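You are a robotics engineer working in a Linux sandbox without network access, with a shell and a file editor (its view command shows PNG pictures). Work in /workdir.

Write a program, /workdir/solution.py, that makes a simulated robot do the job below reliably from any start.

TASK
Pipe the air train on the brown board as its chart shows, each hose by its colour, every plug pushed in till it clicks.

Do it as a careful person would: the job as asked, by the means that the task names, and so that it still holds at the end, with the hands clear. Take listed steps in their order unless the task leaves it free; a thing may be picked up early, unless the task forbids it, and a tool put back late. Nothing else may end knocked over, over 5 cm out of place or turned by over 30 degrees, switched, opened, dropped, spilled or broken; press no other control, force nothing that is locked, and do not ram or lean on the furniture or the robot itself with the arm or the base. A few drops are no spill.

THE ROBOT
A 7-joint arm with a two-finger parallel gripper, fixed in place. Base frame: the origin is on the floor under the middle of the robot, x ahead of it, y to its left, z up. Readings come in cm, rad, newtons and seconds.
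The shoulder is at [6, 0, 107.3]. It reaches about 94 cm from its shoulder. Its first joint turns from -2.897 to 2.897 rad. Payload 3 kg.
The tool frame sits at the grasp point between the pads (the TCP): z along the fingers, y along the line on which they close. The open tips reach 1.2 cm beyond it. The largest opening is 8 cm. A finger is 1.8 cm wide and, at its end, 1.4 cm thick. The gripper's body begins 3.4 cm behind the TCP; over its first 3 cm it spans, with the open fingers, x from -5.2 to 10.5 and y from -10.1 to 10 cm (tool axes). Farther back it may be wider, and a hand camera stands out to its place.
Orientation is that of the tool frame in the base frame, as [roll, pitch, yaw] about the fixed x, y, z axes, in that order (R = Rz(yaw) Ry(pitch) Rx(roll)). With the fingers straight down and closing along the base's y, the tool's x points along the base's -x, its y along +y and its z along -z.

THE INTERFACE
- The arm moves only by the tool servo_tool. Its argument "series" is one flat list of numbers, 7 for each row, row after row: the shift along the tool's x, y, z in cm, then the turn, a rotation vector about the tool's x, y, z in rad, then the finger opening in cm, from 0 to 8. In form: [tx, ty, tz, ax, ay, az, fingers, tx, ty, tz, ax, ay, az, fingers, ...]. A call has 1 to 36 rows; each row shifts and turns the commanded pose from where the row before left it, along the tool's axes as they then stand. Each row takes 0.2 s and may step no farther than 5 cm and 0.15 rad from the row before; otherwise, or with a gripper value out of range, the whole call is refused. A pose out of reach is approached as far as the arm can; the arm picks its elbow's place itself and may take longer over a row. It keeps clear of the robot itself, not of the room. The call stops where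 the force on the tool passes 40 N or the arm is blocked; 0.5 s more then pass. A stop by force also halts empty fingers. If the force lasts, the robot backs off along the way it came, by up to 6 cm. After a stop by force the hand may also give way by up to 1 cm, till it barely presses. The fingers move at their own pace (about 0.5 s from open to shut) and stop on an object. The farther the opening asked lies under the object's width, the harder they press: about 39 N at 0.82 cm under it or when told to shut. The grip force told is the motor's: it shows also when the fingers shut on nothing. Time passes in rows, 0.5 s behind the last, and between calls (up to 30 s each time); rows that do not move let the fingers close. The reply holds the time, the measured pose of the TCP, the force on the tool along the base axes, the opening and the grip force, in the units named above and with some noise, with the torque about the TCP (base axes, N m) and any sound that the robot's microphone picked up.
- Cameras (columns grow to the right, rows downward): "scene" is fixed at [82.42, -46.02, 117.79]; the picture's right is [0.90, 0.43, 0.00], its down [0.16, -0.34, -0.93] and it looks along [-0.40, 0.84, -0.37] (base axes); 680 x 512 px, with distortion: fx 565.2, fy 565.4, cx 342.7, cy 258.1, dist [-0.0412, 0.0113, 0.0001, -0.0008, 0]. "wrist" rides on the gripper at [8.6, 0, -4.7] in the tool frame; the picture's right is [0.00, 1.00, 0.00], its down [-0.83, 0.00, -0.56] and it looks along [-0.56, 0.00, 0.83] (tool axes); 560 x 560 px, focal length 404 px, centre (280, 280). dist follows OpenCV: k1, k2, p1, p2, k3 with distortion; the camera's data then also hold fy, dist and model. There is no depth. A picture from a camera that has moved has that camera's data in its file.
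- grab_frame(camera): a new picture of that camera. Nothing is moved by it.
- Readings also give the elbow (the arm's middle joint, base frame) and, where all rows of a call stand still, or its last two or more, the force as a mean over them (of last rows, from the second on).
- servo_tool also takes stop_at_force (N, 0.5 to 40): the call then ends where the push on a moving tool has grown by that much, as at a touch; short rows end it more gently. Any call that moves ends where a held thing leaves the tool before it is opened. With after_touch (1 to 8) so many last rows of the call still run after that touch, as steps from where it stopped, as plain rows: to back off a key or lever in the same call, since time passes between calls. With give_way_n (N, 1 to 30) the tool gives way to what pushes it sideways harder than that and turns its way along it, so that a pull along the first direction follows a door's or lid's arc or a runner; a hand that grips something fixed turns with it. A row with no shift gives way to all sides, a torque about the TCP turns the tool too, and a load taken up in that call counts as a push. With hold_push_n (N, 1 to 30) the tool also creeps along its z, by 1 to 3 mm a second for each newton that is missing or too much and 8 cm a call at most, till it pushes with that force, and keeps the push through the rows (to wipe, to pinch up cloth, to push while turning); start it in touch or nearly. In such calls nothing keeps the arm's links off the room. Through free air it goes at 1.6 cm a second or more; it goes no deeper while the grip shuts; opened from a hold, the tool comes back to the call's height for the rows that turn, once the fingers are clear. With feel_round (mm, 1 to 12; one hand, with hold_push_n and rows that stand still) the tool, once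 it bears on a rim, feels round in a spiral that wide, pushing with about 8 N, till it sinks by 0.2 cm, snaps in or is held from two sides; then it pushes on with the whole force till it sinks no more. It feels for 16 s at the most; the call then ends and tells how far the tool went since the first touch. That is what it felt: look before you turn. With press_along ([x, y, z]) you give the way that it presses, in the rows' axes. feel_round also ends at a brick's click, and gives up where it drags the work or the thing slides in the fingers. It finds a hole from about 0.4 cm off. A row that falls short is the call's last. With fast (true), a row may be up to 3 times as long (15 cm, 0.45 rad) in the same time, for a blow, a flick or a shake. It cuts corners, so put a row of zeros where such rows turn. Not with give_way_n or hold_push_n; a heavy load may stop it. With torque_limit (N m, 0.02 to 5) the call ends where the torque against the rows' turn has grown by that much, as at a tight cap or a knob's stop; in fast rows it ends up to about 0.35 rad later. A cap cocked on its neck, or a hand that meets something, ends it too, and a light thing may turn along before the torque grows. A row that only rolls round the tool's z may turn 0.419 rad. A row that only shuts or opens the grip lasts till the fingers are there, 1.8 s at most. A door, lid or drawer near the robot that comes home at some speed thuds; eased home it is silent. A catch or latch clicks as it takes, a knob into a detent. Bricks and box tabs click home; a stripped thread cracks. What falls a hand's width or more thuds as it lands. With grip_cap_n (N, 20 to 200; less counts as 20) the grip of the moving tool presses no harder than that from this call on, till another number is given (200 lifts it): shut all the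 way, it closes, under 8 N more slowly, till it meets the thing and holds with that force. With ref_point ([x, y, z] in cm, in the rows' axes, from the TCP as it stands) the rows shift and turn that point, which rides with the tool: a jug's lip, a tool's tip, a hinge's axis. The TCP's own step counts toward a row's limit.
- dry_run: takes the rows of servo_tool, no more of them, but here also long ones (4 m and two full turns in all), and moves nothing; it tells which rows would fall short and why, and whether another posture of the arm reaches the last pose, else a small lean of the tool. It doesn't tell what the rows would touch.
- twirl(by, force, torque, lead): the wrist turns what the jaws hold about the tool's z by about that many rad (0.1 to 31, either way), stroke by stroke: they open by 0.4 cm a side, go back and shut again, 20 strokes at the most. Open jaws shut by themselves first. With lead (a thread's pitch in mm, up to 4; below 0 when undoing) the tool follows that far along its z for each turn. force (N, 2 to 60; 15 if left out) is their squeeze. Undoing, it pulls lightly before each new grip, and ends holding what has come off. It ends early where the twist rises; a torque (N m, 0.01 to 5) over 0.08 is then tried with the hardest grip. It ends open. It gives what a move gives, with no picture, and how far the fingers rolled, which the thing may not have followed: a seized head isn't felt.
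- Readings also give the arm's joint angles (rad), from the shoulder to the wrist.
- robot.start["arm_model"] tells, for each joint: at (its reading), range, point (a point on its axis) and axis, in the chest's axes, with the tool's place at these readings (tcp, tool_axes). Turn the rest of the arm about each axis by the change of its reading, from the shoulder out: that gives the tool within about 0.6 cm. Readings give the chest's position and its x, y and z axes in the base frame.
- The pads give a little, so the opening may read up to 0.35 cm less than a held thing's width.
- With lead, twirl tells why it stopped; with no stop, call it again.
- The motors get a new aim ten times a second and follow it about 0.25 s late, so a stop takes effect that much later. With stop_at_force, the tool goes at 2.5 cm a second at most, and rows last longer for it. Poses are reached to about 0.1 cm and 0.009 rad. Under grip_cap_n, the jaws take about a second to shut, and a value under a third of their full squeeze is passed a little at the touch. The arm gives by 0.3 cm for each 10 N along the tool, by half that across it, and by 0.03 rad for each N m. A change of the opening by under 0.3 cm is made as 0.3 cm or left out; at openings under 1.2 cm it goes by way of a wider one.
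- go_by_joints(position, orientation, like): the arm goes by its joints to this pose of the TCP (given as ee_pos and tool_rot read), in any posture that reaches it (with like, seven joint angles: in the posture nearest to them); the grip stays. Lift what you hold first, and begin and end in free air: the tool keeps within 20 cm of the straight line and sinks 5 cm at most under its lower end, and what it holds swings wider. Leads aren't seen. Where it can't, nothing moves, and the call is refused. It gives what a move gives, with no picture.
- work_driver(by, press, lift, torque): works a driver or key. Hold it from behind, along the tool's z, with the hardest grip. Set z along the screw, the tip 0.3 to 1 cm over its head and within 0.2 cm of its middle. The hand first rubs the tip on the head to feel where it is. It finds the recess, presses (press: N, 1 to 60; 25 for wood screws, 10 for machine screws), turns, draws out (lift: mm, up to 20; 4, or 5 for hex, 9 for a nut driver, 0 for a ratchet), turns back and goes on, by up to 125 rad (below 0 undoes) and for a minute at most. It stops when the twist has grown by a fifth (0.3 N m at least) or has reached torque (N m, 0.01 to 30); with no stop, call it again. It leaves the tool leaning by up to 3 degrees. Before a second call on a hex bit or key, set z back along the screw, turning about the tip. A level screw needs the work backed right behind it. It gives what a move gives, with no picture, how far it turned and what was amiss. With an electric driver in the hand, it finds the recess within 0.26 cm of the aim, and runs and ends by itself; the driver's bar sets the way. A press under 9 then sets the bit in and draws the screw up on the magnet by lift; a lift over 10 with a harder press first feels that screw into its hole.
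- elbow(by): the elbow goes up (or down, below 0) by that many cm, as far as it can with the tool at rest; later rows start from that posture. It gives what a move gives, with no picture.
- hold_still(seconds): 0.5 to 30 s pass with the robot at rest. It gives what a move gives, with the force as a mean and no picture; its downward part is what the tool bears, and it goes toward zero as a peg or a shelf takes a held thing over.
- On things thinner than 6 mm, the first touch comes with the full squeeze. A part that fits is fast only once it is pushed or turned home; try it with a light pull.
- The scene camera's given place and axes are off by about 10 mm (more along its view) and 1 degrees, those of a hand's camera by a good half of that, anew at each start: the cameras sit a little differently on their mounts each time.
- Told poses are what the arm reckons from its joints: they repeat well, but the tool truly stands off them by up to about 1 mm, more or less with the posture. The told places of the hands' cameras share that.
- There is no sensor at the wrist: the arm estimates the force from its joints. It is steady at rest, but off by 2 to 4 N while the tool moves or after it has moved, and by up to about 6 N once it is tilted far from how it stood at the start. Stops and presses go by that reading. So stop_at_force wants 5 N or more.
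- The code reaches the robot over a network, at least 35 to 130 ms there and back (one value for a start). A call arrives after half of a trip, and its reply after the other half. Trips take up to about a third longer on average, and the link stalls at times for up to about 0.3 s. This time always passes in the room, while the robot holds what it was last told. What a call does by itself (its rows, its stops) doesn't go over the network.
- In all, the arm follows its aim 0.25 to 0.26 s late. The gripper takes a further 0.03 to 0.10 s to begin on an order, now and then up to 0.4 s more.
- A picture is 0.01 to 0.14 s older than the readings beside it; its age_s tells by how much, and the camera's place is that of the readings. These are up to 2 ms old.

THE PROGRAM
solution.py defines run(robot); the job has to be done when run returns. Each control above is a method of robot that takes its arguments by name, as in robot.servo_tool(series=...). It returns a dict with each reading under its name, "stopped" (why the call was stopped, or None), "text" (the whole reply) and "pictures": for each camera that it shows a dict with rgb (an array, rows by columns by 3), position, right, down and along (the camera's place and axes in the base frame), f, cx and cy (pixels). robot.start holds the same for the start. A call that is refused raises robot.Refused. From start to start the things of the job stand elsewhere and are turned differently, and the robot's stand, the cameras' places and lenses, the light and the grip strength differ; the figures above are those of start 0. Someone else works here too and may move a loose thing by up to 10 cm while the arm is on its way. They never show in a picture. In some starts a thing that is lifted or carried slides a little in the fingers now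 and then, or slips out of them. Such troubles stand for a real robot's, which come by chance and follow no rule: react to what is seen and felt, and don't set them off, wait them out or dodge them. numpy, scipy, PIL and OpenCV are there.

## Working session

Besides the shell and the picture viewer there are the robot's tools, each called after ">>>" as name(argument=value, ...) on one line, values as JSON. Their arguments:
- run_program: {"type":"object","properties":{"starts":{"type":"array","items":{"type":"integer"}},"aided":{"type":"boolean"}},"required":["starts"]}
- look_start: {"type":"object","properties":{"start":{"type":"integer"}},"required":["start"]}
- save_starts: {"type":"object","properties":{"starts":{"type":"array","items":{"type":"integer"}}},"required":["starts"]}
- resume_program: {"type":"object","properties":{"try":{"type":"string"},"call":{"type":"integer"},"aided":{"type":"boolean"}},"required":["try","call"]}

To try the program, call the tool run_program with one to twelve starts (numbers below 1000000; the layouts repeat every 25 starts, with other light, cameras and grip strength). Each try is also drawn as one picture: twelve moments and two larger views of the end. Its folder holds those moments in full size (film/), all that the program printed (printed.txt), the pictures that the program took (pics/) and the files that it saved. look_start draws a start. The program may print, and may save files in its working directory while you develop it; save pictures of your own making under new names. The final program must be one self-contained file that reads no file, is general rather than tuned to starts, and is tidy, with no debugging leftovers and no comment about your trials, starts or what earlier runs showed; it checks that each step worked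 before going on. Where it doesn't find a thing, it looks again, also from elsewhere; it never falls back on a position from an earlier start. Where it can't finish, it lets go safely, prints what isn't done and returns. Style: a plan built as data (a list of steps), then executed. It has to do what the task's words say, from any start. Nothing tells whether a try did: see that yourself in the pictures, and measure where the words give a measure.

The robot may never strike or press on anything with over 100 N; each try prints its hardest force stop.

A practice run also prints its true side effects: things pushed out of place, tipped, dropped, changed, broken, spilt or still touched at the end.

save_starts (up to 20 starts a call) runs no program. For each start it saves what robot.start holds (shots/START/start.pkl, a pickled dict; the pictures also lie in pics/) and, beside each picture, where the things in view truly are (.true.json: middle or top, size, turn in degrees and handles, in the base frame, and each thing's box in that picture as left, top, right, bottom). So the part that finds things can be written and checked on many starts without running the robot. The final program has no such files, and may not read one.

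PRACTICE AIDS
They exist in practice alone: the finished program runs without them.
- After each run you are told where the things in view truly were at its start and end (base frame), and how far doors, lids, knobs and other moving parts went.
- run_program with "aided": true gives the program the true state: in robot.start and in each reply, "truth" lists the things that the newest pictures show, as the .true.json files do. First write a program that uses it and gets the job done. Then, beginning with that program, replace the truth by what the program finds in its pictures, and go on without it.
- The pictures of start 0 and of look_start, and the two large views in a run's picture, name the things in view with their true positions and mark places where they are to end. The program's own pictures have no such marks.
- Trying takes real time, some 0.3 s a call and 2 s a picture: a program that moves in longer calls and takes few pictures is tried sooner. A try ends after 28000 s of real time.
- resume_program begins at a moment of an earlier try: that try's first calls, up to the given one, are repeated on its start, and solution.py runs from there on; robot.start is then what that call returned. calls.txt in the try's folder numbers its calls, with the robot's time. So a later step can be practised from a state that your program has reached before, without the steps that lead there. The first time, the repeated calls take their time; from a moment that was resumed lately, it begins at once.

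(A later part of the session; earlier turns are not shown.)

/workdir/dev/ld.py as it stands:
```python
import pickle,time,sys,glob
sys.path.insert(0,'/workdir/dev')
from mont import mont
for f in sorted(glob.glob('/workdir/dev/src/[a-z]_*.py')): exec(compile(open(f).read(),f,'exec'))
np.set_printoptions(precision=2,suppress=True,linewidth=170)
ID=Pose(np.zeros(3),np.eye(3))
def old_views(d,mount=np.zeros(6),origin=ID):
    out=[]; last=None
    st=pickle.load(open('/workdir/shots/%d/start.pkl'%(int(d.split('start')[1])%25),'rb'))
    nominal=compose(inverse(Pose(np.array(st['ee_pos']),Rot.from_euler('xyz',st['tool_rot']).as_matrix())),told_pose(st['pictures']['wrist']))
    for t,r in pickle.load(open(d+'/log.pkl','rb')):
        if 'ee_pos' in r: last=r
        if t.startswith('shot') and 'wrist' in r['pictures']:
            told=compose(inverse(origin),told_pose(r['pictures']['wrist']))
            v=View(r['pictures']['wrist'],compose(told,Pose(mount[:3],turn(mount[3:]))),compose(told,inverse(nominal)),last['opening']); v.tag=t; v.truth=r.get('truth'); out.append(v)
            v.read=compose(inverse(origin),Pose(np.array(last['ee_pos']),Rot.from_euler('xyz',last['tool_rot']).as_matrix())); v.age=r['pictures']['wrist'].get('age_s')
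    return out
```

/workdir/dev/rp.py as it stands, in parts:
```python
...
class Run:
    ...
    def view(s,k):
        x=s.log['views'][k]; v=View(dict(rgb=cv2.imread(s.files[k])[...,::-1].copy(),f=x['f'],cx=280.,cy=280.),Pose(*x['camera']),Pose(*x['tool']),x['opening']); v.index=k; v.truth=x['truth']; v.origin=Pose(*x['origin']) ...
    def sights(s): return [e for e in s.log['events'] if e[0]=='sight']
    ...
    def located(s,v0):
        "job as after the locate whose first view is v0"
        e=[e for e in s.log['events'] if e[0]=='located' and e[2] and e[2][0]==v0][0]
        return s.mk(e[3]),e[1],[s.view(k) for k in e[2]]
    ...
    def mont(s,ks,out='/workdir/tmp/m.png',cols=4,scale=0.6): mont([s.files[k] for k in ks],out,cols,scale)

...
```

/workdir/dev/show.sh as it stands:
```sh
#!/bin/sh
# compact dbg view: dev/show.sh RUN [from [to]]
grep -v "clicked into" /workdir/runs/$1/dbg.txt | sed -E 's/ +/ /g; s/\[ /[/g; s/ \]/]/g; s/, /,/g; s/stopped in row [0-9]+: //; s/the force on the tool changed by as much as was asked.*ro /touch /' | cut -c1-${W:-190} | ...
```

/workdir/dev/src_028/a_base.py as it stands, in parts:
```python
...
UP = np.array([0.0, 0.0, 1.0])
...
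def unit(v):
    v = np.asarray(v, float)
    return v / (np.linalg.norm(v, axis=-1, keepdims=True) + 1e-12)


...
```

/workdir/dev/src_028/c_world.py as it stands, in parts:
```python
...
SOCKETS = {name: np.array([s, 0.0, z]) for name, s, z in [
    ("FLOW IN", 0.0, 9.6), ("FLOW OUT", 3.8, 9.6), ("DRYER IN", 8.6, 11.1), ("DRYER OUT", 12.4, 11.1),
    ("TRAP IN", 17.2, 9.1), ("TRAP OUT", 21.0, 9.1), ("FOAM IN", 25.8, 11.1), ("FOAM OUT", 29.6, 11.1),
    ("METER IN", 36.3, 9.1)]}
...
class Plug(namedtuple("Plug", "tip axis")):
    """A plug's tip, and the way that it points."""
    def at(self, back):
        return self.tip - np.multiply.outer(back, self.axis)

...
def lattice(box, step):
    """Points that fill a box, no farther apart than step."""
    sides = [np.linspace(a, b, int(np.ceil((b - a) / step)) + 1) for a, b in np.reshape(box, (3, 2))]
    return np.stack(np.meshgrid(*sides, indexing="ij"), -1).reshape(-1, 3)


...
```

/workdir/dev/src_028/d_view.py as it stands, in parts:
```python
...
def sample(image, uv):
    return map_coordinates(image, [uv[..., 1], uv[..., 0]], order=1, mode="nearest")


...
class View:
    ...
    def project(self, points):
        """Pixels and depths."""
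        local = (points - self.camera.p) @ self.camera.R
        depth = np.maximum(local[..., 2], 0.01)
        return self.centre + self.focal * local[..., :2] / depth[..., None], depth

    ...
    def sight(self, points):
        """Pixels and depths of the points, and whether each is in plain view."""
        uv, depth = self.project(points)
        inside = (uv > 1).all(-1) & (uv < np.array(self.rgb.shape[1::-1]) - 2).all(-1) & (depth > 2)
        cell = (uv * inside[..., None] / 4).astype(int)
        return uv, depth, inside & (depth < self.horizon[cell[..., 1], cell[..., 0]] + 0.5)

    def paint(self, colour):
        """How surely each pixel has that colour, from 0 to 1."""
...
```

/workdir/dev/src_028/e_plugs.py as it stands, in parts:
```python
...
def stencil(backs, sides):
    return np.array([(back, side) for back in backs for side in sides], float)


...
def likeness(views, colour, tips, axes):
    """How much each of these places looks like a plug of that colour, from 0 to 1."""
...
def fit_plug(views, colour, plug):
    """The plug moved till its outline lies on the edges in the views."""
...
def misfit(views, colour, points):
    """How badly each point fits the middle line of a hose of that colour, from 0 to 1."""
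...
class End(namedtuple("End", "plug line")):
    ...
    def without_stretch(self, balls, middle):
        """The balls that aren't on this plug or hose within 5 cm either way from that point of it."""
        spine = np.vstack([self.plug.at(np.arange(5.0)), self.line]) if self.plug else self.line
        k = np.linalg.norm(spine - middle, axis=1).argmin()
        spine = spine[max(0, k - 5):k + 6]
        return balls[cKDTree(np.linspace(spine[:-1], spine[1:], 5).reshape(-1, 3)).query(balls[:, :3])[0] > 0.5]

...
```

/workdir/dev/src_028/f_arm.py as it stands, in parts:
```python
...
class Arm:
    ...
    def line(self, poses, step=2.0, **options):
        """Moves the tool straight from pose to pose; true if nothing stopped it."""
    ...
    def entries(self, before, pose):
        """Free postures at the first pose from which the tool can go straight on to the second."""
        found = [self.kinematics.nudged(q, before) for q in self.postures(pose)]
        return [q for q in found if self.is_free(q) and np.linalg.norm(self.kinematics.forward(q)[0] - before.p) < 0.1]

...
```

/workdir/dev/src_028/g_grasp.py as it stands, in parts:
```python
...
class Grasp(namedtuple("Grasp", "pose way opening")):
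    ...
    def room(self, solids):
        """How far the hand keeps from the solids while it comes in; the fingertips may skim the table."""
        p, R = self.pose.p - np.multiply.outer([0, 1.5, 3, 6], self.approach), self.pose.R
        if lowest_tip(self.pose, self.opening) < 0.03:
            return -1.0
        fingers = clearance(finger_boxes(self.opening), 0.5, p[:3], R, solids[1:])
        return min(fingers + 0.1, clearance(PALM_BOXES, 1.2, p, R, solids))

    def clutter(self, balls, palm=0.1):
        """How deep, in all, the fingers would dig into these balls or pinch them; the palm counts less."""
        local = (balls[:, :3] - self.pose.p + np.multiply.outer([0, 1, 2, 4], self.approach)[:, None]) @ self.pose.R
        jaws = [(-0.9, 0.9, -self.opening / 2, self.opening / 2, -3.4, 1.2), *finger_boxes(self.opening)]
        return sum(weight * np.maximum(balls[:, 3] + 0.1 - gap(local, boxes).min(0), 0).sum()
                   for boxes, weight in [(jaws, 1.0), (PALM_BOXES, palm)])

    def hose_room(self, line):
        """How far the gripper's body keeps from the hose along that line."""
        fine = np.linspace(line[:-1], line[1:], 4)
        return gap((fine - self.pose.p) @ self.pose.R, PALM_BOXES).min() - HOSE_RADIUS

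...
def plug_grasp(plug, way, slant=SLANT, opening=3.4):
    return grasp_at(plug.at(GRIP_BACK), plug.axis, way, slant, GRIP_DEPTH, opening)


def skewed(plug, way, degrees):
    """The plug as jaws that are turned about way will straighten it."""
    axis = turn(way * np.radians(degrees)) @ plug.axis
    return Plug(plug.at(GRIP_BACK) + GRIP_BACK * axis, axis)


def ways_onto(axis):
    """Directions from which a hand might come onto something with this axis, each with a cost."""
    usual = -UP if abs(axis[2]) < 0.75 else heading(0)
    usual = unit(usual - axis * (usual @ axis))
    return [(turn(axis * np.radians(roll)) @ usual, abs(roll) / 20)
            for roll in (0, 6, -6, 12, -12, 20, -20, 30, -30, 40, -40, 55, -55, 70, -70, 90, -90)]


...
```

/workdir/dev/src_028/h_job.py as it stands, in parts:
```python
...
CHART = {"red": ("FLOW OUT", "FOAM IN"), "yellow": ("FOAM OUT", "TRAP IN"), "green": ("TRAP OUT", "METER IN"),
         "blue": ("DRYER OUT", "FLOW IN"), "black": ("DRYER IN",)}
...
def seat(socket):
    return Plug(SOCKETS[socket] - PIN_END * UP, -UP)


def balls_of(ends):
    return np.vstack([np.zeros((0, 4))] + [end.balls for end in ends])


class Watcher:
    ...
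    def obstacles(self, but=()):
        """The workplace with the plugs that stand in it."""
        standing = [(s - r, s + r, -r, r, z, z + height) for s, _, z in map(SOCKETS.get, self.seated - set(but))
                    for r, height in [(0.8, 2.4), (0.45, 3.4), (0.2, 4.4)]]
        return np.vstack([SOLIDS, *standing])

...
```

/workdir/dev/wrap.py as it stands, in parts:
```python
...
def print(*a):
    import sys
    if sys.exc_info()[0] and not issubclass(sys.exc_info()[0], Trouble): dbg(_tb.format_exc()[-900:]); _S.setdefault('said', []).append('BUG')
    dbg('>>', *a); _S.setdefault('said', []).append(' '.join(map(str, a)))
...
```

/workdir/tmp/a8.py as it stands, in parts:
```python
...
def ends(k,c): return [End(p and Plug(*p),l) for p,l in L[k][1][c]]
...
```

```bash
cd /workdir && for s in 36 37; do echo == $s; W=200 dev/show.sh 028_start$s | grep -v refused | grep -v '^ '; done
```

```text
== 36
[36 #34 v9] board [31.58 46.98 74.03] shoulder [15.05 -51.34 33.27] mount [-0.18 -0.3 -0.95]
[71 #62 v17] survey {'red': [(True,38),(True,38)],'yellow': [(True,38),(True,38)],'green': [(True,38),(True,38)],'blue': [(True,38),(True,38)],'black': [(True,38)]} set()
[96 #72 v20] located red [17,18,19] (([4.9,-13.3,0.8],[1.0,-0.02,-0.03]),38,[6.0,-6.9]) (([5.9,-8.6,0.8],[1.0,-0.03,-0.02]),38,[-6.2,-5.5]) err [0.1,0.1]
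[96 #72 v20] pick [4.88 -13.32 0.81] way [-0.02 0.11 -0.99] skew 0 slant 45 3.4 room 0.3 hose 0.91 FOAM IN -40 [6.02 0. -6.87] 1s
[131 #96 v23] held change [0.31 0.03 -0.08] th 45.0>40.4 (40.4) sharp 39 w 1.39
[143 #104 v24] into FOAM IN depths [0.49 1.47] off [0.02 0.02]
[166 #121 v27] located red [24,25,26] (([30.5,-3.5,7.0],[-0.17,0.11,-0.98]),13,np.False_) err [0.1]
[166 #121 v27] RESEAT [30.51 -3.46 6.96] ('FOAM IN',array([0.17,0.98,0.]),array([5.24,-2.59,-5.14]),'FOAM IN','-40',array([28.7 ,-5.08,6.96])) 3s
[178 #127 v27] other posture [0.94 -0.01 -0.43 2.64 1.87 0.29 -2.1] [0.56 -0.01 -0.05 2.64 1.88 0.29 -2.11]
[180 #128 v27] other posture [1.23 0.01 -0.68 2.62 1.97 0.26 -2.08] [0.58 0.01 -0.03 2.62 1.97 0.26 -2.09]
[192 #135 v27] ! servo_tool ['heard: pop'] [2.0,1.0,1.4] w 1.46
[214 #150 v29] into FOAM IN depths [0.33 1.09 1.52] off [0.03 -0.15]
[231 #163 v32] located red [29,30,31] (([28.5,-5.1,3.9],[-0.07,0.24,-0.97]),18,np.False_) err [0.2]
[231 #163 v32] pick [28.53 -5.15 3.88] way [0.22 0.95 0.21] skew -24 slant 59 3.4 room 1.1 hose 0.70 FLOW OUT 10 1s
[262 #184 v35] held change [-0.19 0.22 0.45] th 58.8>60.0 (60.9) sharp 38 w 1.41
[276 #193 v36] into FLOW OUT depths [0.5 0.87 1.47] off [-0.07 -0.]
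[291 #206 v39] located yellow [36,37,38] (([16.4,-14.0,0.8],[-0.95,-0.31,-0.03]),38,[-4.3,-4.6]) (([15.7,-9.3,0.9],[-0.96,-0.29,-0.05]),38,[6.6,-8.1]) err [0.1,0.3]
[291 #206 v39] pick [16.41 -14.03 0.84] way [0. 0.11 -0.99] skew 16 slant 45 3.4 room 0.8 hose 1.09 FOAM OUT 50 [-4.33 0. -4.6] 1s
[327 #229 v42] held change [0.12 -0.07 0.15] th 45.4>47.0 (48.2) sharp 35 w 1.41
[339 #237 v43] into FOAM OUT depths [0.39 1.42] off [0.06 -0.02]
[356 #251 v46] located yellow [43,44,45] (([26.9,-3.9,8.5],[0.17,0.18,-0.97]),14,np.False_) err [0.1]
[356 #251 v46] RESEAT [26.92 -3.88 8.49] ('FOAM OUT',array([-0.17,0.98,0.]),array([-3.31,-3.35,-3.61]),'FOAM OUT','50',array([29.43,-4.71,8.49])) 3s
[369 #258 v46] ! servo_tool ['heard: pop'] [1.8,-0.5,-1.2] w 1.41
[391 #274 v48] into FOAM OUT depths [0.43 1.46] off [0.05 -0.05]
[407 #288 v51] located yellow [48,49,50] (([28.6,-3.9,8.5],[-0.02,0.31,-0.95]),15,np.False_) err [0.0]
[407 #288 v51] RESEAT [28.63 -3.93 8.52] ('FOAM OUT',array([-0.77,0.64,0.]),array([-3.64,-1.78,-3.58]),'FOAM OUT','0',array([25.96,-1.78,8.52])) 3s
[420 #295 v51] ! servo_tool ['heard: pop'] [1.6,-0.1,-2.9] w 1.41
[441 #310 v53] into FOAM OUT depths [0.46 1.44] off [-0.01 -0.]
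[464 #326 v56] located yellow [53,54,55] (([26.3,-3.9,8.4],[0.21,0.15,-0.97]),38,np.False_) err [0.1]
[464 #326 v56] RESEAT [26.31 -3.86 8.35] ('FOAM OUT',array([0.,1.,0.]),array([-3.29,-3.86,-3.75]),'FOAM OUT','50',array([29.78,-5.07,8.35])) 2s
[477 #333 v56] ! servo_tool ['heard: pop'] [3.8,-0.6,0.2] w 1.41
[489 #342 v57] held change [-0.03 0.07 0.1] th 45.1>47.2 (48.7) sharp 33 w 1.41
[501 #351 v58] into FOAM OUT depths [0.21 0.75 1.43] off [0.01 -0.03]
[517 #365 v61] located yellow [58,59,60] (([28.7,-3.8,8.6],[-0.02,0.31,-0.95]),14,np.False_) err [0.1]
[517 #365 v61] RESEAT [28.73 -3.81 8.56] ('FOAM OUT',array([-0.77,0.64,0.]),array([-3.48,-1.78,-3.54]),'FOAM OUT','0',array([26.12,-1.78,8.56])) 3s
[530 #372 v61] ! servo_tool ['heard: pop'] [1.5,-0.9,-2.1] w 1.39
[553 #388 v63] into FOAM OUT depths [0.2 0.78 1.44] off [0.01 -0.01]
[555 #389 v63] >> pipe the yellow hose: its second plug stays out of the hand's reach
[578 #406 v66] located yellow [63,64,65] (([25.9,-3.7,8.0],[0.17,0.19,-0.97]),16,np.False_) err [0.1]
[578 #406 v66] RESEAT [25.9 -3.74 8.] ('FOAM OUT',array([-0.17,0.98,0.]),array([-4.29,-3.04,-4.1]),'FOAM OUT','50',array([28.49,-5.14,8.])) 3s
[591 #412 v66] ! servo_tool ['heard: pop'] [1.8,0.1,0.2] w 1.43
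[615 #429 v68] into FOAM OUT depths [0.21 0.83 1.44] off [0.01 -0.]
[631 #444 v71] located yellow [68,69,70] (([28.2,-3.9,8.5],[0.01,0.29,-0.96]),14,np.False_) err [0.1]
[631 #444 v71] RESEAT [28.16 -3.89 8.53] ('FOAM OUT',array([-0.5 ,0.87,0.]),array([-3.19,-2.65,-3.57]),'FOAM OUT','50',array([29.04,-4.11,8.53])) 2s
[646 #452 v71] ! servo_tool ['heard: pop'] [1.6,-0.1,-1.2] w 1.44
[667 #468 v73] into FOAM OUT depths [0.45 1.44] off [0.05 -0.08]
[683 #482 v76] located yellow [73,74,75] (([29.8,-4.0,8.7],[-0.09,0.27,-0.96]),14,np.False_) err [0.2]
[683 #482 v76] RESEAT [29.83 -4.01 8.72] ('FOAM OUT',array([-0.77,0.64,0.]),array([-2.92,-2.75,-3.38]),'TRAP IN','10',array([14.71,-3.15,6.72])) 3s
[697 #489 v76] ! servo_tool ['heard: pop'] [1.4,-0.9,-1.6] w 1.43
[718 #504 v78] into TRAP IN depths [0.52 1.47] off [0.03 -0.06]
[745 #521 v81] located yellow [78,79,80] (([14.8,-3.4,6.4],[0.12,0.28,-0.95]),15,np.False_) err [0.1]
[745 #521 v81] pick [14.78 -3.4 6.39] way [0.17 0.94 0.29] skew -24 slant 49 3.4 room 0.4 hose 0.86 FOAM OUT 10 3s
[776 #542 v84] held change [0.66 0.13 0.36] th 49.3>49.3 (47.4) sharp 34 w 1.39
[780 #545 v85] held change [0.09 0.01 -0.06] th 49.3>47.6 (46.1) sharp 34 w 1.39
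[790 #551 v85] into FOAM OUT depths [0.42 1. 1.44] off [-0.02 -0.19]
[808 #566 v88] located green [85,86,87] (([58.4,1.8,0.8],[-0.07,-1.0,-0.01]),38,[-6.2,-5.8]) (([53.7,2.9,0.8],[-0.08,-1.0,-0.01]),38,[5.7,-6.5]) err [0.2,0.2]
[808 #566 v88] MOVE arc -2 [58.46 2.07 0.84] z [0. 0.01 -1.] by [-2.17 -11.95 0.] turn -6 top 5 1s
[841 #589 v92] located green [89,90,91] (([49.7,-5.1,0.8],[-0.52,-0.85,0.02]),38,[8.5,-7.4]) (([56.1,-10.0,0.8],[-0.34,-0.94,-0.0]),38,[-6.8,-5.8]) err [0.1,0.1]
[841 #589 v92] pick [56.09 -9.95 0.83] way [0. 0. -1.] skew 0 slant 45 3.4 room 1.3 hose 0.48 METER IN 50 [-6.76 0. -5.77] 0s
[879 #615 v96] into METER IN depths [0.44 1.43] off [-0.03 -0.09]
[897 #629 v99] located green [96,97,98] (([32.1,-4.1,3.9],[0.15,0.21,-0.97]),16,np.False_) err [0.1]
[897 #629 v99] RESEAT [32.15 -4.06 3.87] ('METER IN',array([-0.34,0.94,0.]),array([-5.29,-2.39,-6.23]),'METER IN','50',array([34.02,-5.34,3.87])) 1s
[910 #637 v99] ! servo_tool ['heard: pop'] [1.6,-1.6,0.0] w 1.46
[932 #653 v101] into METER IN depths [0.44 1.46] off [0.02 -0.05]
[958 #677 v107] located green [104,105,106] (([35.0,-5.9,3.7],[0.18,0.15,-0.97]),16,np.False_) err [0.3]
[958 #677 v107] pick [35.03 -5.88 3.75] way [-0.36 0.93 0.08] skew -16 slant 49 3.4 room 0.5 hose 0.24 TRAP OUT 0 0s
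[968 #684 v108] ! servo_tool [] the force on the tool passed its limit at 40 N (the readings are from after the stop); the c [1.4,-1.3,4.3] w 3.46
[970 #685 v108] ! servo_tool [] touch [0.5,-0.1,0.1] w 3.46
[972 #685 v108] >> pipe the green hose: the open hand stopped short of its grasp
[1019 #723 v117] located green [114,115,116] (([34.8,-5.7,3.7],[0.01,0.27,-0.96]),38,np.False_) err [0.1]
[1019 #723 v117] pick [34.76 -5.71 3.68] way [-0.5 0.83 0.23] skew 24 slant 59 3.4 room 0.7 hose 0.80 TRAP OUT 0 1s
[1048 #744 v120] held change [-0.13 -0.04 0.3] th 59.1>58.9 (57.3) sharp 38 w 1.41
[1060 #752 v121] into TRAP OUT depths [0.44 1.47] off [0.03 -0.02]
[1077 #766 v124] located blue [121,122,123] (([47.5,-8.4,0.8],[-0.11,-0.99,-0.01]),38,[-6.3,-5.5]) (([43.1,-7.0,0.8],[-0.09,-1.0,-0.01]),38,[5.7,-6.8]) err [0.2,0.2]
[1077 #766 v124] MOVE arc -2 [47.56 -8.12 0.85] z [0. 0.01 -1.] by [8.62 -4.78 0.] turn 18 top 5 3s
[1112 #790 v128] located blue [125,126,127] (([56.0,-13.2,0.8],[0.1,-1.0,0.0]),38,[-8.5,-7.0]) (([42.5,-8.7,0.7],[-0.56,-0.83,0.0]),38,[8.5,-6.7]) err [0.1,0.1]
[1112 #790 v128] pick [55.97 -13.24 0.79] way [0. -0. -1.] skew 0 slant 45 3.4 room 1.2 hose 0.51 DRYER OUT 50 [-8.5 0. -6.97] 1s
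[1152 #818 v132] into DRYER OUT depths [0.2 0.44 0.95 1.42] off [-0.04 -0.11]
[1177 #836 v135] located blue [132,133,134] (([7.5,-3.6,5.5],[0.18,0.19,-0.96]),15,np.False_) err [0.1]
[1177 #836 v135] pick [7.53 -3.63 5.46] way [-0.04 0.98 0.19] skew 0 slant 45 3.4 room 0.6 hose 0.30 FLOW IN -10 0s
[1202 #854 v137] other posture [0.22 -0.02 0.72 2.63 -2.69 0.3 -3.46] [0.63 -0.02 0.32 2.64 -2.69 0.32 -3.47]
[1221 #867 v139] into FLOW IN depths [0.28 0.7 1.47] off [0.02 -0.03]
[1268 #905 v148] located black [145,146,147] (([22.4,-0.3,2.7],[0.63,0.68,0.38]),15,[5.8,-6.5]) err [53.1] truth [[-30.0,-8.8,0.7]]
[1268 #905 v148] >> pipe the black hose: the hand can't bring the black hose to a better place
[1296 #925 v154] located black [151,152,153] (([-8.9,-3.4,6.1],[-0.38,0.5,-0.78]),38,np.False_) err [22.5] truth [[-30.0,-8.8,0.7]]
[1296 #925 v154] pick [-8.86 -3.45 6.1] way [0.74 0.67 0.06] skew 0 slant 45 3.4 room 0.5 hose 0.37 DRYER IN -20 0s
[1306 #932 v155] >> pipe the black hose: the black plug is no longer where it was
[1337 #957 v161] located black [158,159,160] (([-30.1,-8.9,0.7],[0.13,-0.99,0.03]),38,[8.5,-12.0]) err [0.1]
[1337 #957 v161] pick [-30.09 -8.86 0.74] way [0. -0.03 -1.] skew 0 slant 45 3.4 room 0.9 hose 0.30 DRYER IN 0 1s
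[1365 #978 v164] held change [-0.03 0.07 0.06] th 45.1>48.1 (49.1) sharp 37 w 1.39
[1377 #986 v165] into DRYER IN depths [0.4 1.4] off [-0. 0.11]
[1434 #1036 v180] >> all nine plugs are in
== 37
[34 #29 v9] board [45.91 54.11 73.94] shoulder [10.18 -66.47 33.35] mount [0.12 -1.02 0.98]
[63 #54 v17] survey {'red': [(True,38),(True,38)],'yellow': [(True,38),(True,38)],'green': [(True,38),(True,38)],'blue': [(True,38),(True,38)],'black': [(True,38)]} {('green','blue')}
[89 #65 v20] located red [17,18,19] (([7.8,-15.3,0.9],[1.0,-0.04,-0.05]),38,[6.2,-7.1]) (([8.9,-10.6,0.9],[1.0,-0.04,-0.04]),38,[-6.0,-5.1]) err [0.2,0.1]
[89 #65 v20] pick [7.79 -15.31 0.9] way [-0.05 0. -1.] skew 0 slant 45 3.4 room 1.6 hose 0.98 FOAM IN -50 [6.19 0. -7.14] 1s
[117 #84 v23] held change [0. 0. 0.] th 44.8>44.8 (44.2) sharp 27 w 1.4
[121 #87 v24] held change [0. 0. 0.] th 44.8>44.8 (44.1) sharp 27 w 1.4
[130 #93 v24] into FOAM IN depths [0.03 0.62 1.19] off [-0. 0.17]
[146 #105 v27] located red [24,25,26] (([29.8,-3.5,5.4],[-0.12,0.19,-0.97]),12,np.False_) err [0.1]
[146 #105 v27] pick [29.81 -3.48 5.38] way [0.02 0.98 0.19] skew 0 slant 45 2.4 room 0.5 hose 0.42 FLOW OUT -10 0s
[173 #125 v30] held change [0. 0. 0.] th 45.2>45.2 (46.6) sharp 25 w 1.4
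[177 #128 v31] held change [0. 0. 0.] th 45.2>45.2 (46.0) sharp 24 w 1.4
[185 #133 v31] into FLOW OUT depths [0.42 1.36] off [0.01 0.01]
[200 #145 v34] located yellow [31,32,33] (([24.8,-13.1,0.8],[-1.0,-0.04,-0.03]),38,[-6.3,-6.1]) (([25.4,-8.3,0.8],[-1.0,-0.03,-0.03]),38,[5.5,-6.3]) err [0.1,0.1]
[200 #145 v34] pick [24.83 -13.07 0.82] way [0.02 0.11 -0.99] skew 8 slant 45 3.4 room 0.7 hose 0.96 FOAM OUT 50 [-6.27 0. -6.08] 1s
[240 #172 v37] held change [0. 0. 0.] th 45.1>45.1 (46.0) sharp 27 w 1.4
[244 #175 v38] held change [0. 0. 0.] th 45.1>45.1 (45.6) sharp 27 w 1.4
[254 #181 v38] into FOAM OUT depths [0.25 0.77 1.29] off [-0.03 0.08]
[271 #195 v41] located yellow [38,39,40] (([24.9,-4.0,6.5],[0.17,0.19,-0.97]),13,np.False_) err [0.1]
[271 #195 v41] pick [24.89 -4.01 6.53] way [-0.14 0.98 0.17] skew 0 slant 45 3.4 room 0.6 hose 0.43 TRAP IN 10 0s
[291 #211 v44] held change [0. 0. 0.] th 45.1>45.1 (46.1) sharp 23 w 1.4
[296 #214 v45] held change [0. 0. 0.] th 45.1>45.1 (46.4) sharp 23 w 1.4
[303 #219 v45] into TRAP IN depths [0.42 1.37] off [0.03 0.04]
[321 #233 v48] located blue [45,46,47] (([44.6,-4.6,1.0],[0.12,-0.99,0.11]),38,[-2.4,-4.7]) (([50.4,-1.9,1.5],[0.79,-0.61,0.1]),38,[3.1,-4.0]) err [0.1,0.1]
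[321 #233 v48] MOVE arc -2 [50.16 -1.75 1.49] z [-0.26 0.2 -0.94] by [-27.91 -13.32 -0.38] turn 38 top 35 4s
[363 #260 v51] ! go_by_joints ['heard: thud'] [0.3,-0.8,-0.8] w 8.0
[392 #282 v58] located blue [55,56,57] (([22.0,-6.0,1.8],[0.67,-0.28,-0.69]),38,np.False_) err [0.1] truth [[22.0,-6.1,1.8],[28.9,1.0,16.9]]
[392 #282 v58] pick [22.03 -6.03 1.83] way [-0.05 0.91 -0.42] skew 16 slant 40 3.4 room 0.3 hose 0.33 DRYER OUT -50 [5.98 0. -5.43] 1s
[418 #301 v61] held change [0. 0. 0.] th 40.4>40.4 (38.1) sharp 26 w 1.4
[422 #304 v62] held change [0. 0. 0.] th 40.4>40.4 (38.6) sharp 28 w 1.4
[446 #313 v62] into DRYER OUT depths [0.1 0.24 0.37 0.33 1.09 1.55] off [0.07 0.09]
[489 #348 v71] located blue [68,69,70] (([28.2,0.2,15.6],[0.77,-0.08,-0.64]),27,np.False_) err [0.3]
[489 #348 v71] pick [28.2 0.25 15.63] way [-0.42 0.69 -0.59] skew 0 slant 40 3.4 room 0.5 hose 0.42 FLOW IN 0 1s
[512 #363 v73] held change [0. 0. 0.] th 40.1>40.1 (54.5) sharp 23 w 1.4
[515 #366 v73] ! go_by_joints ['heard: pop'] the force on the tool passed its limit at 40 N (the readings are from after the stop); the commanded pose is n [-1.9,3.6,-3.4] w 1.36
[516 #366 v73] >> pipe the blue hose: a move ended early (the force on the tool passed its limit at 40 N (the readings are from after the stop); the commanded pose is now the measured one)
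[516 #367 v73] ! servo_tool [] the force on the tool passed its limit at 40 N (the readings are from after the stop); the c [4.0,4.0,-8.3] w 0.53
[520 #369 v73] ! go_by_joints [] the force on the tool passed its limit at 48 N (the readings are from after the stop); the commanded pose is n [22.0,11.8,-14.9] w 0.53
[521 #370 v73] ! servo_tool [] touch [14.6,3.8,-2.4] w 0.53
[542 #385 v76] located blue [73,74,75] (([22.8,-3.1,3.6],[-0.09,-0.07,-0.99]),38,np.False_) err [0.1]
[542 #385 v76] pick [22.8 -3.13 3.64] way [-0.01 1. -0.07] skew 0 slant 40 2.4 room 0.4 hose 1.24 FLOW IN 0 0s
[569 #405 v79] held change [0. 0. 0.] th 39.6>39.6 (38.2) sharp 25 w 1.46
[573 #408 v80] held change [0. 0. 0.] th 39.6>39.6 (37.2) sharp 27 w 1.46
[587 #415 v80] into FLOW IN depths [0.31 0.92 0.97 1.44] off [0.03 0.02]
[606 #430 v83] located green [80,81,82] (([57.3,-11.5,0.8],[0.55,-0.83,0.01]),38,[5.8,-6.1]) (([61.7,-8.9,0.7],[0.56,-0.83,0.02]),38,[-6.1,-6.7]) err [0.1,0.1]
[606 #430 v83] pick [57.26 -11.45 0.77] way [0.01 -0.01 -1.] skew 0 slant 40 3.4 room 1.7 hose 1.07 METER IN 0 [5.75 0. -6.15] 0s
[633 #450 v86] held change [0.07 0.01 0.24] th 40.0>40.0 (40.8) sharp 29 w 1.4
[645 #458 v87] into METER IN depths [0.45 1.41] off [0.01 0.16]
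[659 #469 v90] located green [87,88,89] (([41.5,0.3,3.6],[-0.22,0.03,-0.98]),38,np.False_) err [0.0]
[659 #469 v90] pick [41.52 0.29 3.61] way [-0.91 0.34 0.22] skew -24 slant 59 3.4 room 0.4 hose 0.63 TRAP OUT 0 3s
[685 #486 v93] held change [0.04 0.18 0.44] th 58.8>57.0 (56.0) sharp 35 w 1.4
[697 #494 v94] into TRAP OUT depths [0.38 1.39] off [-0.02 -0.02]
[716 #509 v97] located black [94,95,96] (([-24.5,-10.5,0.8],[0.0,-1.0,0.01]),38,[8.5,-6.8]) err [0.2]
[716 #509 v97] pick [-24.52 -10.49 0.8] way [0. -0.01 -1.] skew 0 slant 35 3.4 room 2.0 hose 1.64 DRYER IN -20 0s
[744 #530 v100] held change [0.04 0.13 0.25] th 35.4>35.4 (36.0) sharp 31 w 1.4
[757 #538 v101] into DRYER IN depths [0.64 1.38] off [-0.06 0.12]
[784 #560 v107] stands? yellow FOAM OUT False [104,105,106]
[784 #560 v107] >> check the yellow hose: the yellow plug doesn't stand in FOAM OUT
[808 #580 v113] located yellow [110,111,112] (([17.1,-3.8,9.4],[0.22,-0.23,-0.95]),35,np.False_) err [0.1]
[808 #580 v113] pick [17.05 -3.84 9.35] way [-0.15 0.95 -0.27] skew 0 slant 45 3.4 room 0.5 hose 0.75 FOAM OUT 0 0s
[830 #598 v116] held change [0. 0. 0.] th 44.5>44.5 (45.1) sharp 23 w 1.43
[835 #601 v117] held change [0. 0. 0.] th 44.5>44.5 (44.7) sharp 24 w 1.43
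[842 #606 v117] into FOAM OUT depths [0.41 1.41] off [-0.03 0.04]
[899 #651 v129] >> all nine plugs are in
```

```bash
cd /workdir && cat > tmp/s1.py <<'E'
exec(open('/workdir/dev/rp.py').read())
np.set_printoptions(precision=2,suppress=True)
R=Run('028_start35')
vs=[R.view(k) for k in (115,116,117)]
for v in vs: print(v.sight(seat('FLOW OUT').at(np.array([1.8,4.5]))))
views=[view for view in vs if view.sight(seat('FLOW OUT').at(np.array([1.8, 4.5])))[2].all()]
p=fit_plug(views,'red',seat('FLOW OUT')); print(p.at(2.4),p.axis,likeness(views,'red',*p),likeness(views,'red',*seat('FLOW OUT')))
R.mont([115,116,117],cols=3,scale=0.9)
E
python tmp/s1.py; cat dev/ld2.py
```

```text
(array([[370.95, 278.3 ],
       [373.57, 301.59]]), array([43.47, 42.33]), array([ True,  True]))
(array([[424.2 , 227.57],
       [433.38, 254.17]]), array([29.79, 28.06]), array([ True,  True]))
(array([[408.58, 276.03],
       [415.63, 301.83]]), array([33.86, 32.12]), array([ True,  True]))
[3.26 0.54 7.1 ] [-0.09  0.02 -1.  ] [0.65] [0.6]
exec(open('/workdir/dev/ld.py').read())
def draw(v,plugs,size=None):
    im=np.ascontiguousarray(v.rgb[...,::-1]); k=1
    if size:
        c=np.clip(v.project(plugs[0].at(2.4))[0].astype(int)-size//2,0,560-size); k=400/size
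        im=cv2.resize(im[c[1]:c[1]+size,c[0]:c[0]+size],(400,400),interpolation=cv2.INTER_CUBIC)
    else: c=np.zeros(2)
    for p in plugs:
        for x in v.project(outline(p,v)[0])[0]: cv2.circle(im,tuple((((x-c+0.5)*k-0.5)*8).astype(int).tolist()),6,(255,255,0),-1,cv2.LINE_AA,3)
    return im
def truth_plugs(v,origin,colour):
    return [origin.R.T@(np.array(t['centre'])-origin.p) for t in v.truth if t['name']==colour+' hose plug']
```

View /workdir/tmp/m.png

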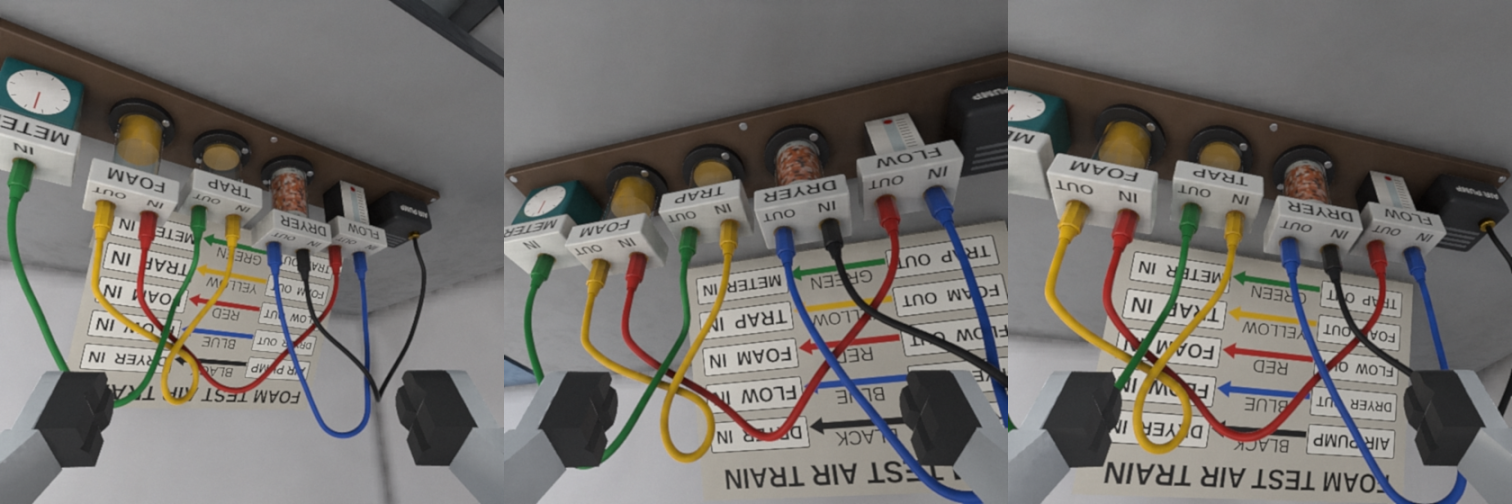

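```bash
cd /workdir && cat > tmp/s2.py <<'E'
exec(open('/workdir/dev/rp.py').read())
np.set_printoptions(precision=2,suppress=True,linewidth=200)
rows=[]
def lift(views,colour,socket):
    shifts=lattice((-0.3,0.3,-0.3,0.3,-0.4,1.4),0.1)
    inside=np.r_[stencil([1.55,1.8,3.3,3.55],[-0.58,0.58])]; outside=np.r_[stencil([0.9,1.15,3.95,4.2],[-0.68,0.68])]
    tot=0
    for v in views:
        side=unit(np.cross(-UP,SOCKETS[socket]-v.camera.p))
        for sp,sg in ((inside,1),(outside,-1)):
            pts=(seat(socket).tip+shifts)[:,None]+sp[:,:1]*UP+sp[:,1:]*side
            tot=tot+sg*sample(v.paint(colour),v.project(pts)[0]).mean(1)
    k=np.argsort(-tot)[:10]
    return shifts[k].mean(0),tot.max()/len(views)
for d in sorted(glob.glob('/workdir/runs/02[678]_*')):
    R=Run(d); n=len(R.log['views'])
    out=[]
    for k0 in range(n-15,n,3):
        vs=[R.view(k) for k in range(k0,k0+3)]
        for c in CHART:
            mid=np.mean([SOCKETS[s] for s in CHART[c]],0)+2*UP
            if np.abs(vs[0].project(mid)[0]-280).max()>12: continue
            for s in CHART[c]:
                views=[v for v in vs if v.sight(seat(s).at(np.array([1.8,4.5])))[2].all()]
                if len(views)<2: continue
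                p=fit_plug(views,c,seat(s)); off=p.at(2.4)-seat(s).at(2.4)
                l,sc=lift(views,c,s)
                rows.append((d[-11:],s,misfit(views,c,seat(s).at(np.array([2.0,2.6,3.2,3.8]))).mean(),off[2],np.hypot(*off[:2]),l[2],sc))
A=np.array([r[2:] for r in rows]); print(len(A))
for q in (0,2,10,50,90,98,100): print(q,np.percentile(A,q,axis=0))
for r in rows:
    if r[2]>0.3 or abs(r[3])>0.4 or abs(r[5])>0.3: print(r[:2],np.array(r[2:]))
E
time python tmp/s2.py
```

```text
229
0 [ 0.04 -2.9   0.01 -0.11  0.68]
2 [ 0.04 -0.41  0.01 -0.09  0.74]
10 [ 0.04 -0.14  0.03 -0.05  0.81]
50 [ 0.04 -0.03  0.07  0.1   0.93]
90 [0.04 0.09 0.14 0.19 0.99]
98 [0.04 0.16 0.23 0.27 1.  ]
100 [0.05 0.23 0.58 0.32 1.  ]
('/026_start4', 'TRAP OUT') [ 0.04 -0.46  0.27  0.13  0.87]
('027_start10', 'TRAP OUT') [ 0.04 -2.9   0.5   0.32  0.81]
('027_start11', 'FLOW OUT') [ 0.04 -2.2   0.58  0.14  0.96]
('027_start11', 'TRAP OUT') [ 0.04 -0.37  0.11  0.31  0.91]
('028_start35', 'TRAP OUT') [ 0.04 -2.57  0.48  0.21  0.79]
('028_start36', 'TRAP OUT') [ 0.04 -0.53  0.11  0.26  0.9 ]
real	0m42.805s
user	0m41.369s
sys	0m0.554s
```

```bash
cd /workdir && cat > tmp/s1.py <<'E'
exec(open('/workdir/dev/rp.py').read())
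np.set_printoptions(precision=2,suppress=True,linewidth=200)
R=Run('028_start36')
for e in R.sights():
    if e[1]=='black':
        es=e[4]['ends']['black']; print(e[2],np.array(e[3]),[(p and Plug(*p).at(2.4),len(l),l[0],l[-1]) for p,l in es])
R.mont([139,140,141,142,143,144,148,149],cols=4,scale=0.65)
E
python tmp/s1.py
```

```text
[9, 10, 11, 12, 13, 14, 15, 16] [-42.   76.  -20.5  22.    0.3   2.4] [(array([-30.06,  -8.91,   0.8 ]), 38, array([-30.34,  -6.68,   0.54]), array([-11.16,  -1.79,  10.  ]))]
[17, 18, 19] [-26.24  21.76 -22.5   11.46   0.3    2.7 ] [(array([17.11,  1.39,  2.16]), 37, array([16.48, -1.1 ,  2.25]), array([  8.88, -23.73,  27.44]))]
[36, 37, 38] [ -0.62  47.38 -22.5   11.59   0.3    2.7 ] [(array([32.55,  1.06,  2.4 ]), 38, array([30.93, -0.63,  2.04]), array([ 24.66, -20.17,  27.87]))]
[121, 122, 123] [ 22.24  70.24 -22.5   21.76   0.3    2.7 ] [(array([32.55,  1.06,  2.4 ]), 38, array([30.93, -0.63,  2.04]), array([ 24.66, -20.17,  27.87]))]
[139, 140, 141] [  6.21  54.21 -22.5   18.88   0.3   16.  ] [(array([22.2 , -0.33,  2.74]), 16, array([21.29, -2.36,  2.45]), array([9.94, 3.54, 1.56]))]
[142, 143, 144] [ -7.54  40.46 -22.5   21.89   0.3   16.  ] [(array([24.37, -0.16,  2.14]), 31, array([26.04, -2.15,  2.06]), array([22.26, -8.65, 17.97]))]
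[145, 146, 147] [  3.76  51.76 -22.5   21.07   0.3   16.  ] [(array([22.42, -0.3 ,  2.66]), 15, array([21.07, -1.79,  1.9 ]), array([10.78,  3.52,  1.46]))]
[148, 149, 150] [ -6.74  41.26 -22.5   22.05   0.3   16.  ] [(None, 75, array([  4.7 , -16.99,  34.74]), array([ 6.27, -8.96, 24.4 ]))]
[151, 152, 153] [-25.53  22.47 -22.5   11.43   0.3   16.  ] [(array([-8.86, -3.45,  6.1 ]), 38, array([-7.96, -4.49,  7.83]), array([-11.18, -23.93,  36.32]))]
[155, 156, 157] [-30.81  17.19 -22.5   14.95   0.3   16.  ] [(array([-30.05,  -8.87,   0.73]), 38, array([-30.36,  -6.64,   0.67]), array([-11.41,  -2.  ,  10.45]))]
[158, 159, 160] [-52.03  -4.03 -22.5   19.8    0.3   16.  ] [(array([-30.09,  -8.86,   0.74]), 38, array([-30.54,  -6.63,   0.51]), array([-14.33,  -2.99,  10.69]))]
```

View /workdir/tmp/m.png

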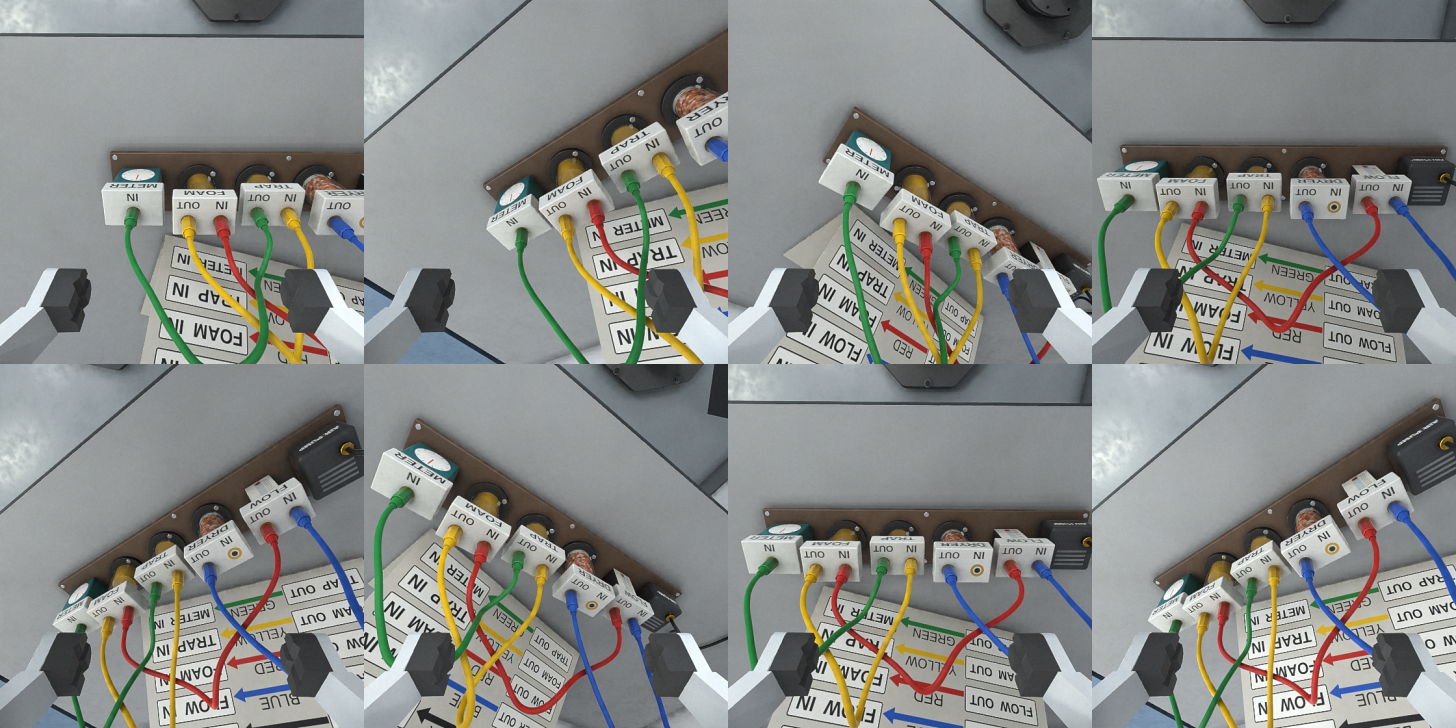

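```bash
cd /workdir && cat > tmp/s3.py <<'E'
exec(open('/workdir/dev/rp.py').read())
np.set_printoptions(precision=2,suppress=True,linewidth=200)
from collections import Counter
def why(run,v0,slants=(45, 49, 40, 54, 35, 59, 64, 69)):
    R=Run(run); j,c,vs=R.located(v0); end=j.ends[c][0]; obstacles=j.obstacles(); balls=balls_of(sum(j.ends.values(),[])); around=end.without_stretch(balls,end.plug.at(2.4))
    C=Counter(); ok=[]
    for (way,cost),skew,slant in product(ways_onto(end.plug.axis)[:15:2],(0,16,-16,24,-24),slants):
        g=plug_grasp(skewed(end.plug,way,skew),way,np.radians(slant),3.4)
        hr=g.hose_room(end.line[:12])
        if 0.35-hr>0.45: C['hose',slant]+=1; continue
        if g.clutter(around)>0.2: C['clutter']+=1; continue
        r=g.room(obstacles)
        if r<0.0: C['room']+=1; continue
        if not j.arm.entries(g.before,g.pose): C['arm',slant]+=1; continue
        ok.append((round(cost,1),skew,slant,round(r,2),round(hr,2)))
    print(run,v0,end.plug.at(2.4),end.plug.axis,dict(C)); print('   ',[tuple(map(float,x)) for x in ok[:14]])
for v0 in (24,43,48,58,73,96): why('028_start36',v0)
why('028_start35',24)
E
time python tmp/s3.py
```

```text
028_start36 24 [30.51 -3.46  6.96] [-0.17  0.11 -0.98] {'room': 235, ('hose', 54): 16, ('hose', 59): 16, ('hose', 64): 18, ('hose', 69): 20, ('hose', 49): 7, 'clutter': 3}
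    [(0.0, 24.0, 59.0, 0.0, 0.56), (0.0, 24.0, 64.0, 0.01, 0.4), (0.0, 24.0, 69.0, 0.03, 0.1), (0.0, -24.0, 64.0, 0.01, 0.45), (0.0, -24.0, 69.0, 0.06, 0.11)]
028_start36 43 [26.92 -3.88  8.49] [ 0.17  0.18 -0.97] {'clutter': 243, ('hose', 54): 13, ('hose', 59): 18, ('hose', 64): 22, ('hose', 69): 24}
    []
028_start36 48 [28.63 -3.93  8.52] [-0.02  0.31 -0.95] {'clutter': 223, ('hose', 54): 14, ('hose', 59): 17, ('hose', 64): 19, ('hose', 69): 21, 'room': 26}
    []
028_start36 58 [28.73 -3.81  8.56] [-0.02  0.31 -0.95] {'clutter': 214, ('hose', 54): 14, ('hose', 59): 17, ('hose', 64): 19, ('hose', 69): 22, 'room': 34}
    []
028_start36 73 [29.83 -4.01  8.72] [-0.09  0.27 -0.96] {'clutter': 177, ('hose', 49): 5, ('hose', 54): 15, ('hose', 59): 16, ('hose', 64): 17, ('hose', 69): 19, 'room': 71}
    []
028_start36 96 [32.15 -4.06  3.87] [ 0.15  0.21 -0.97] {'room': 175, ('hose', 49): 4, ('hose', 54): 14, ('hose', 59): 17, ('hose', 64): 20, ('hose', 69): 23, 'clutter': 67}
    []
028_start35 24 [30.09 -3.02  5.42] [-0.17  0.14 -0.98] {'room': 184, ('hose', 49): 14, ('hose', 54): 16, 'clutter': 43, ('hose', 59): 16, ('hose', 64): 19, ('hose', 69): 25}
    [(0.0, 24.0, 54.0, 0.01, 0.62), (0.0, 24.0, 59.0, 0.06, 0.48), (0.0, 24.0, 64.0, 0.05, 0.36)]
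real	0m2.963s
user	0m3.104s
sys	0m0.032s
```

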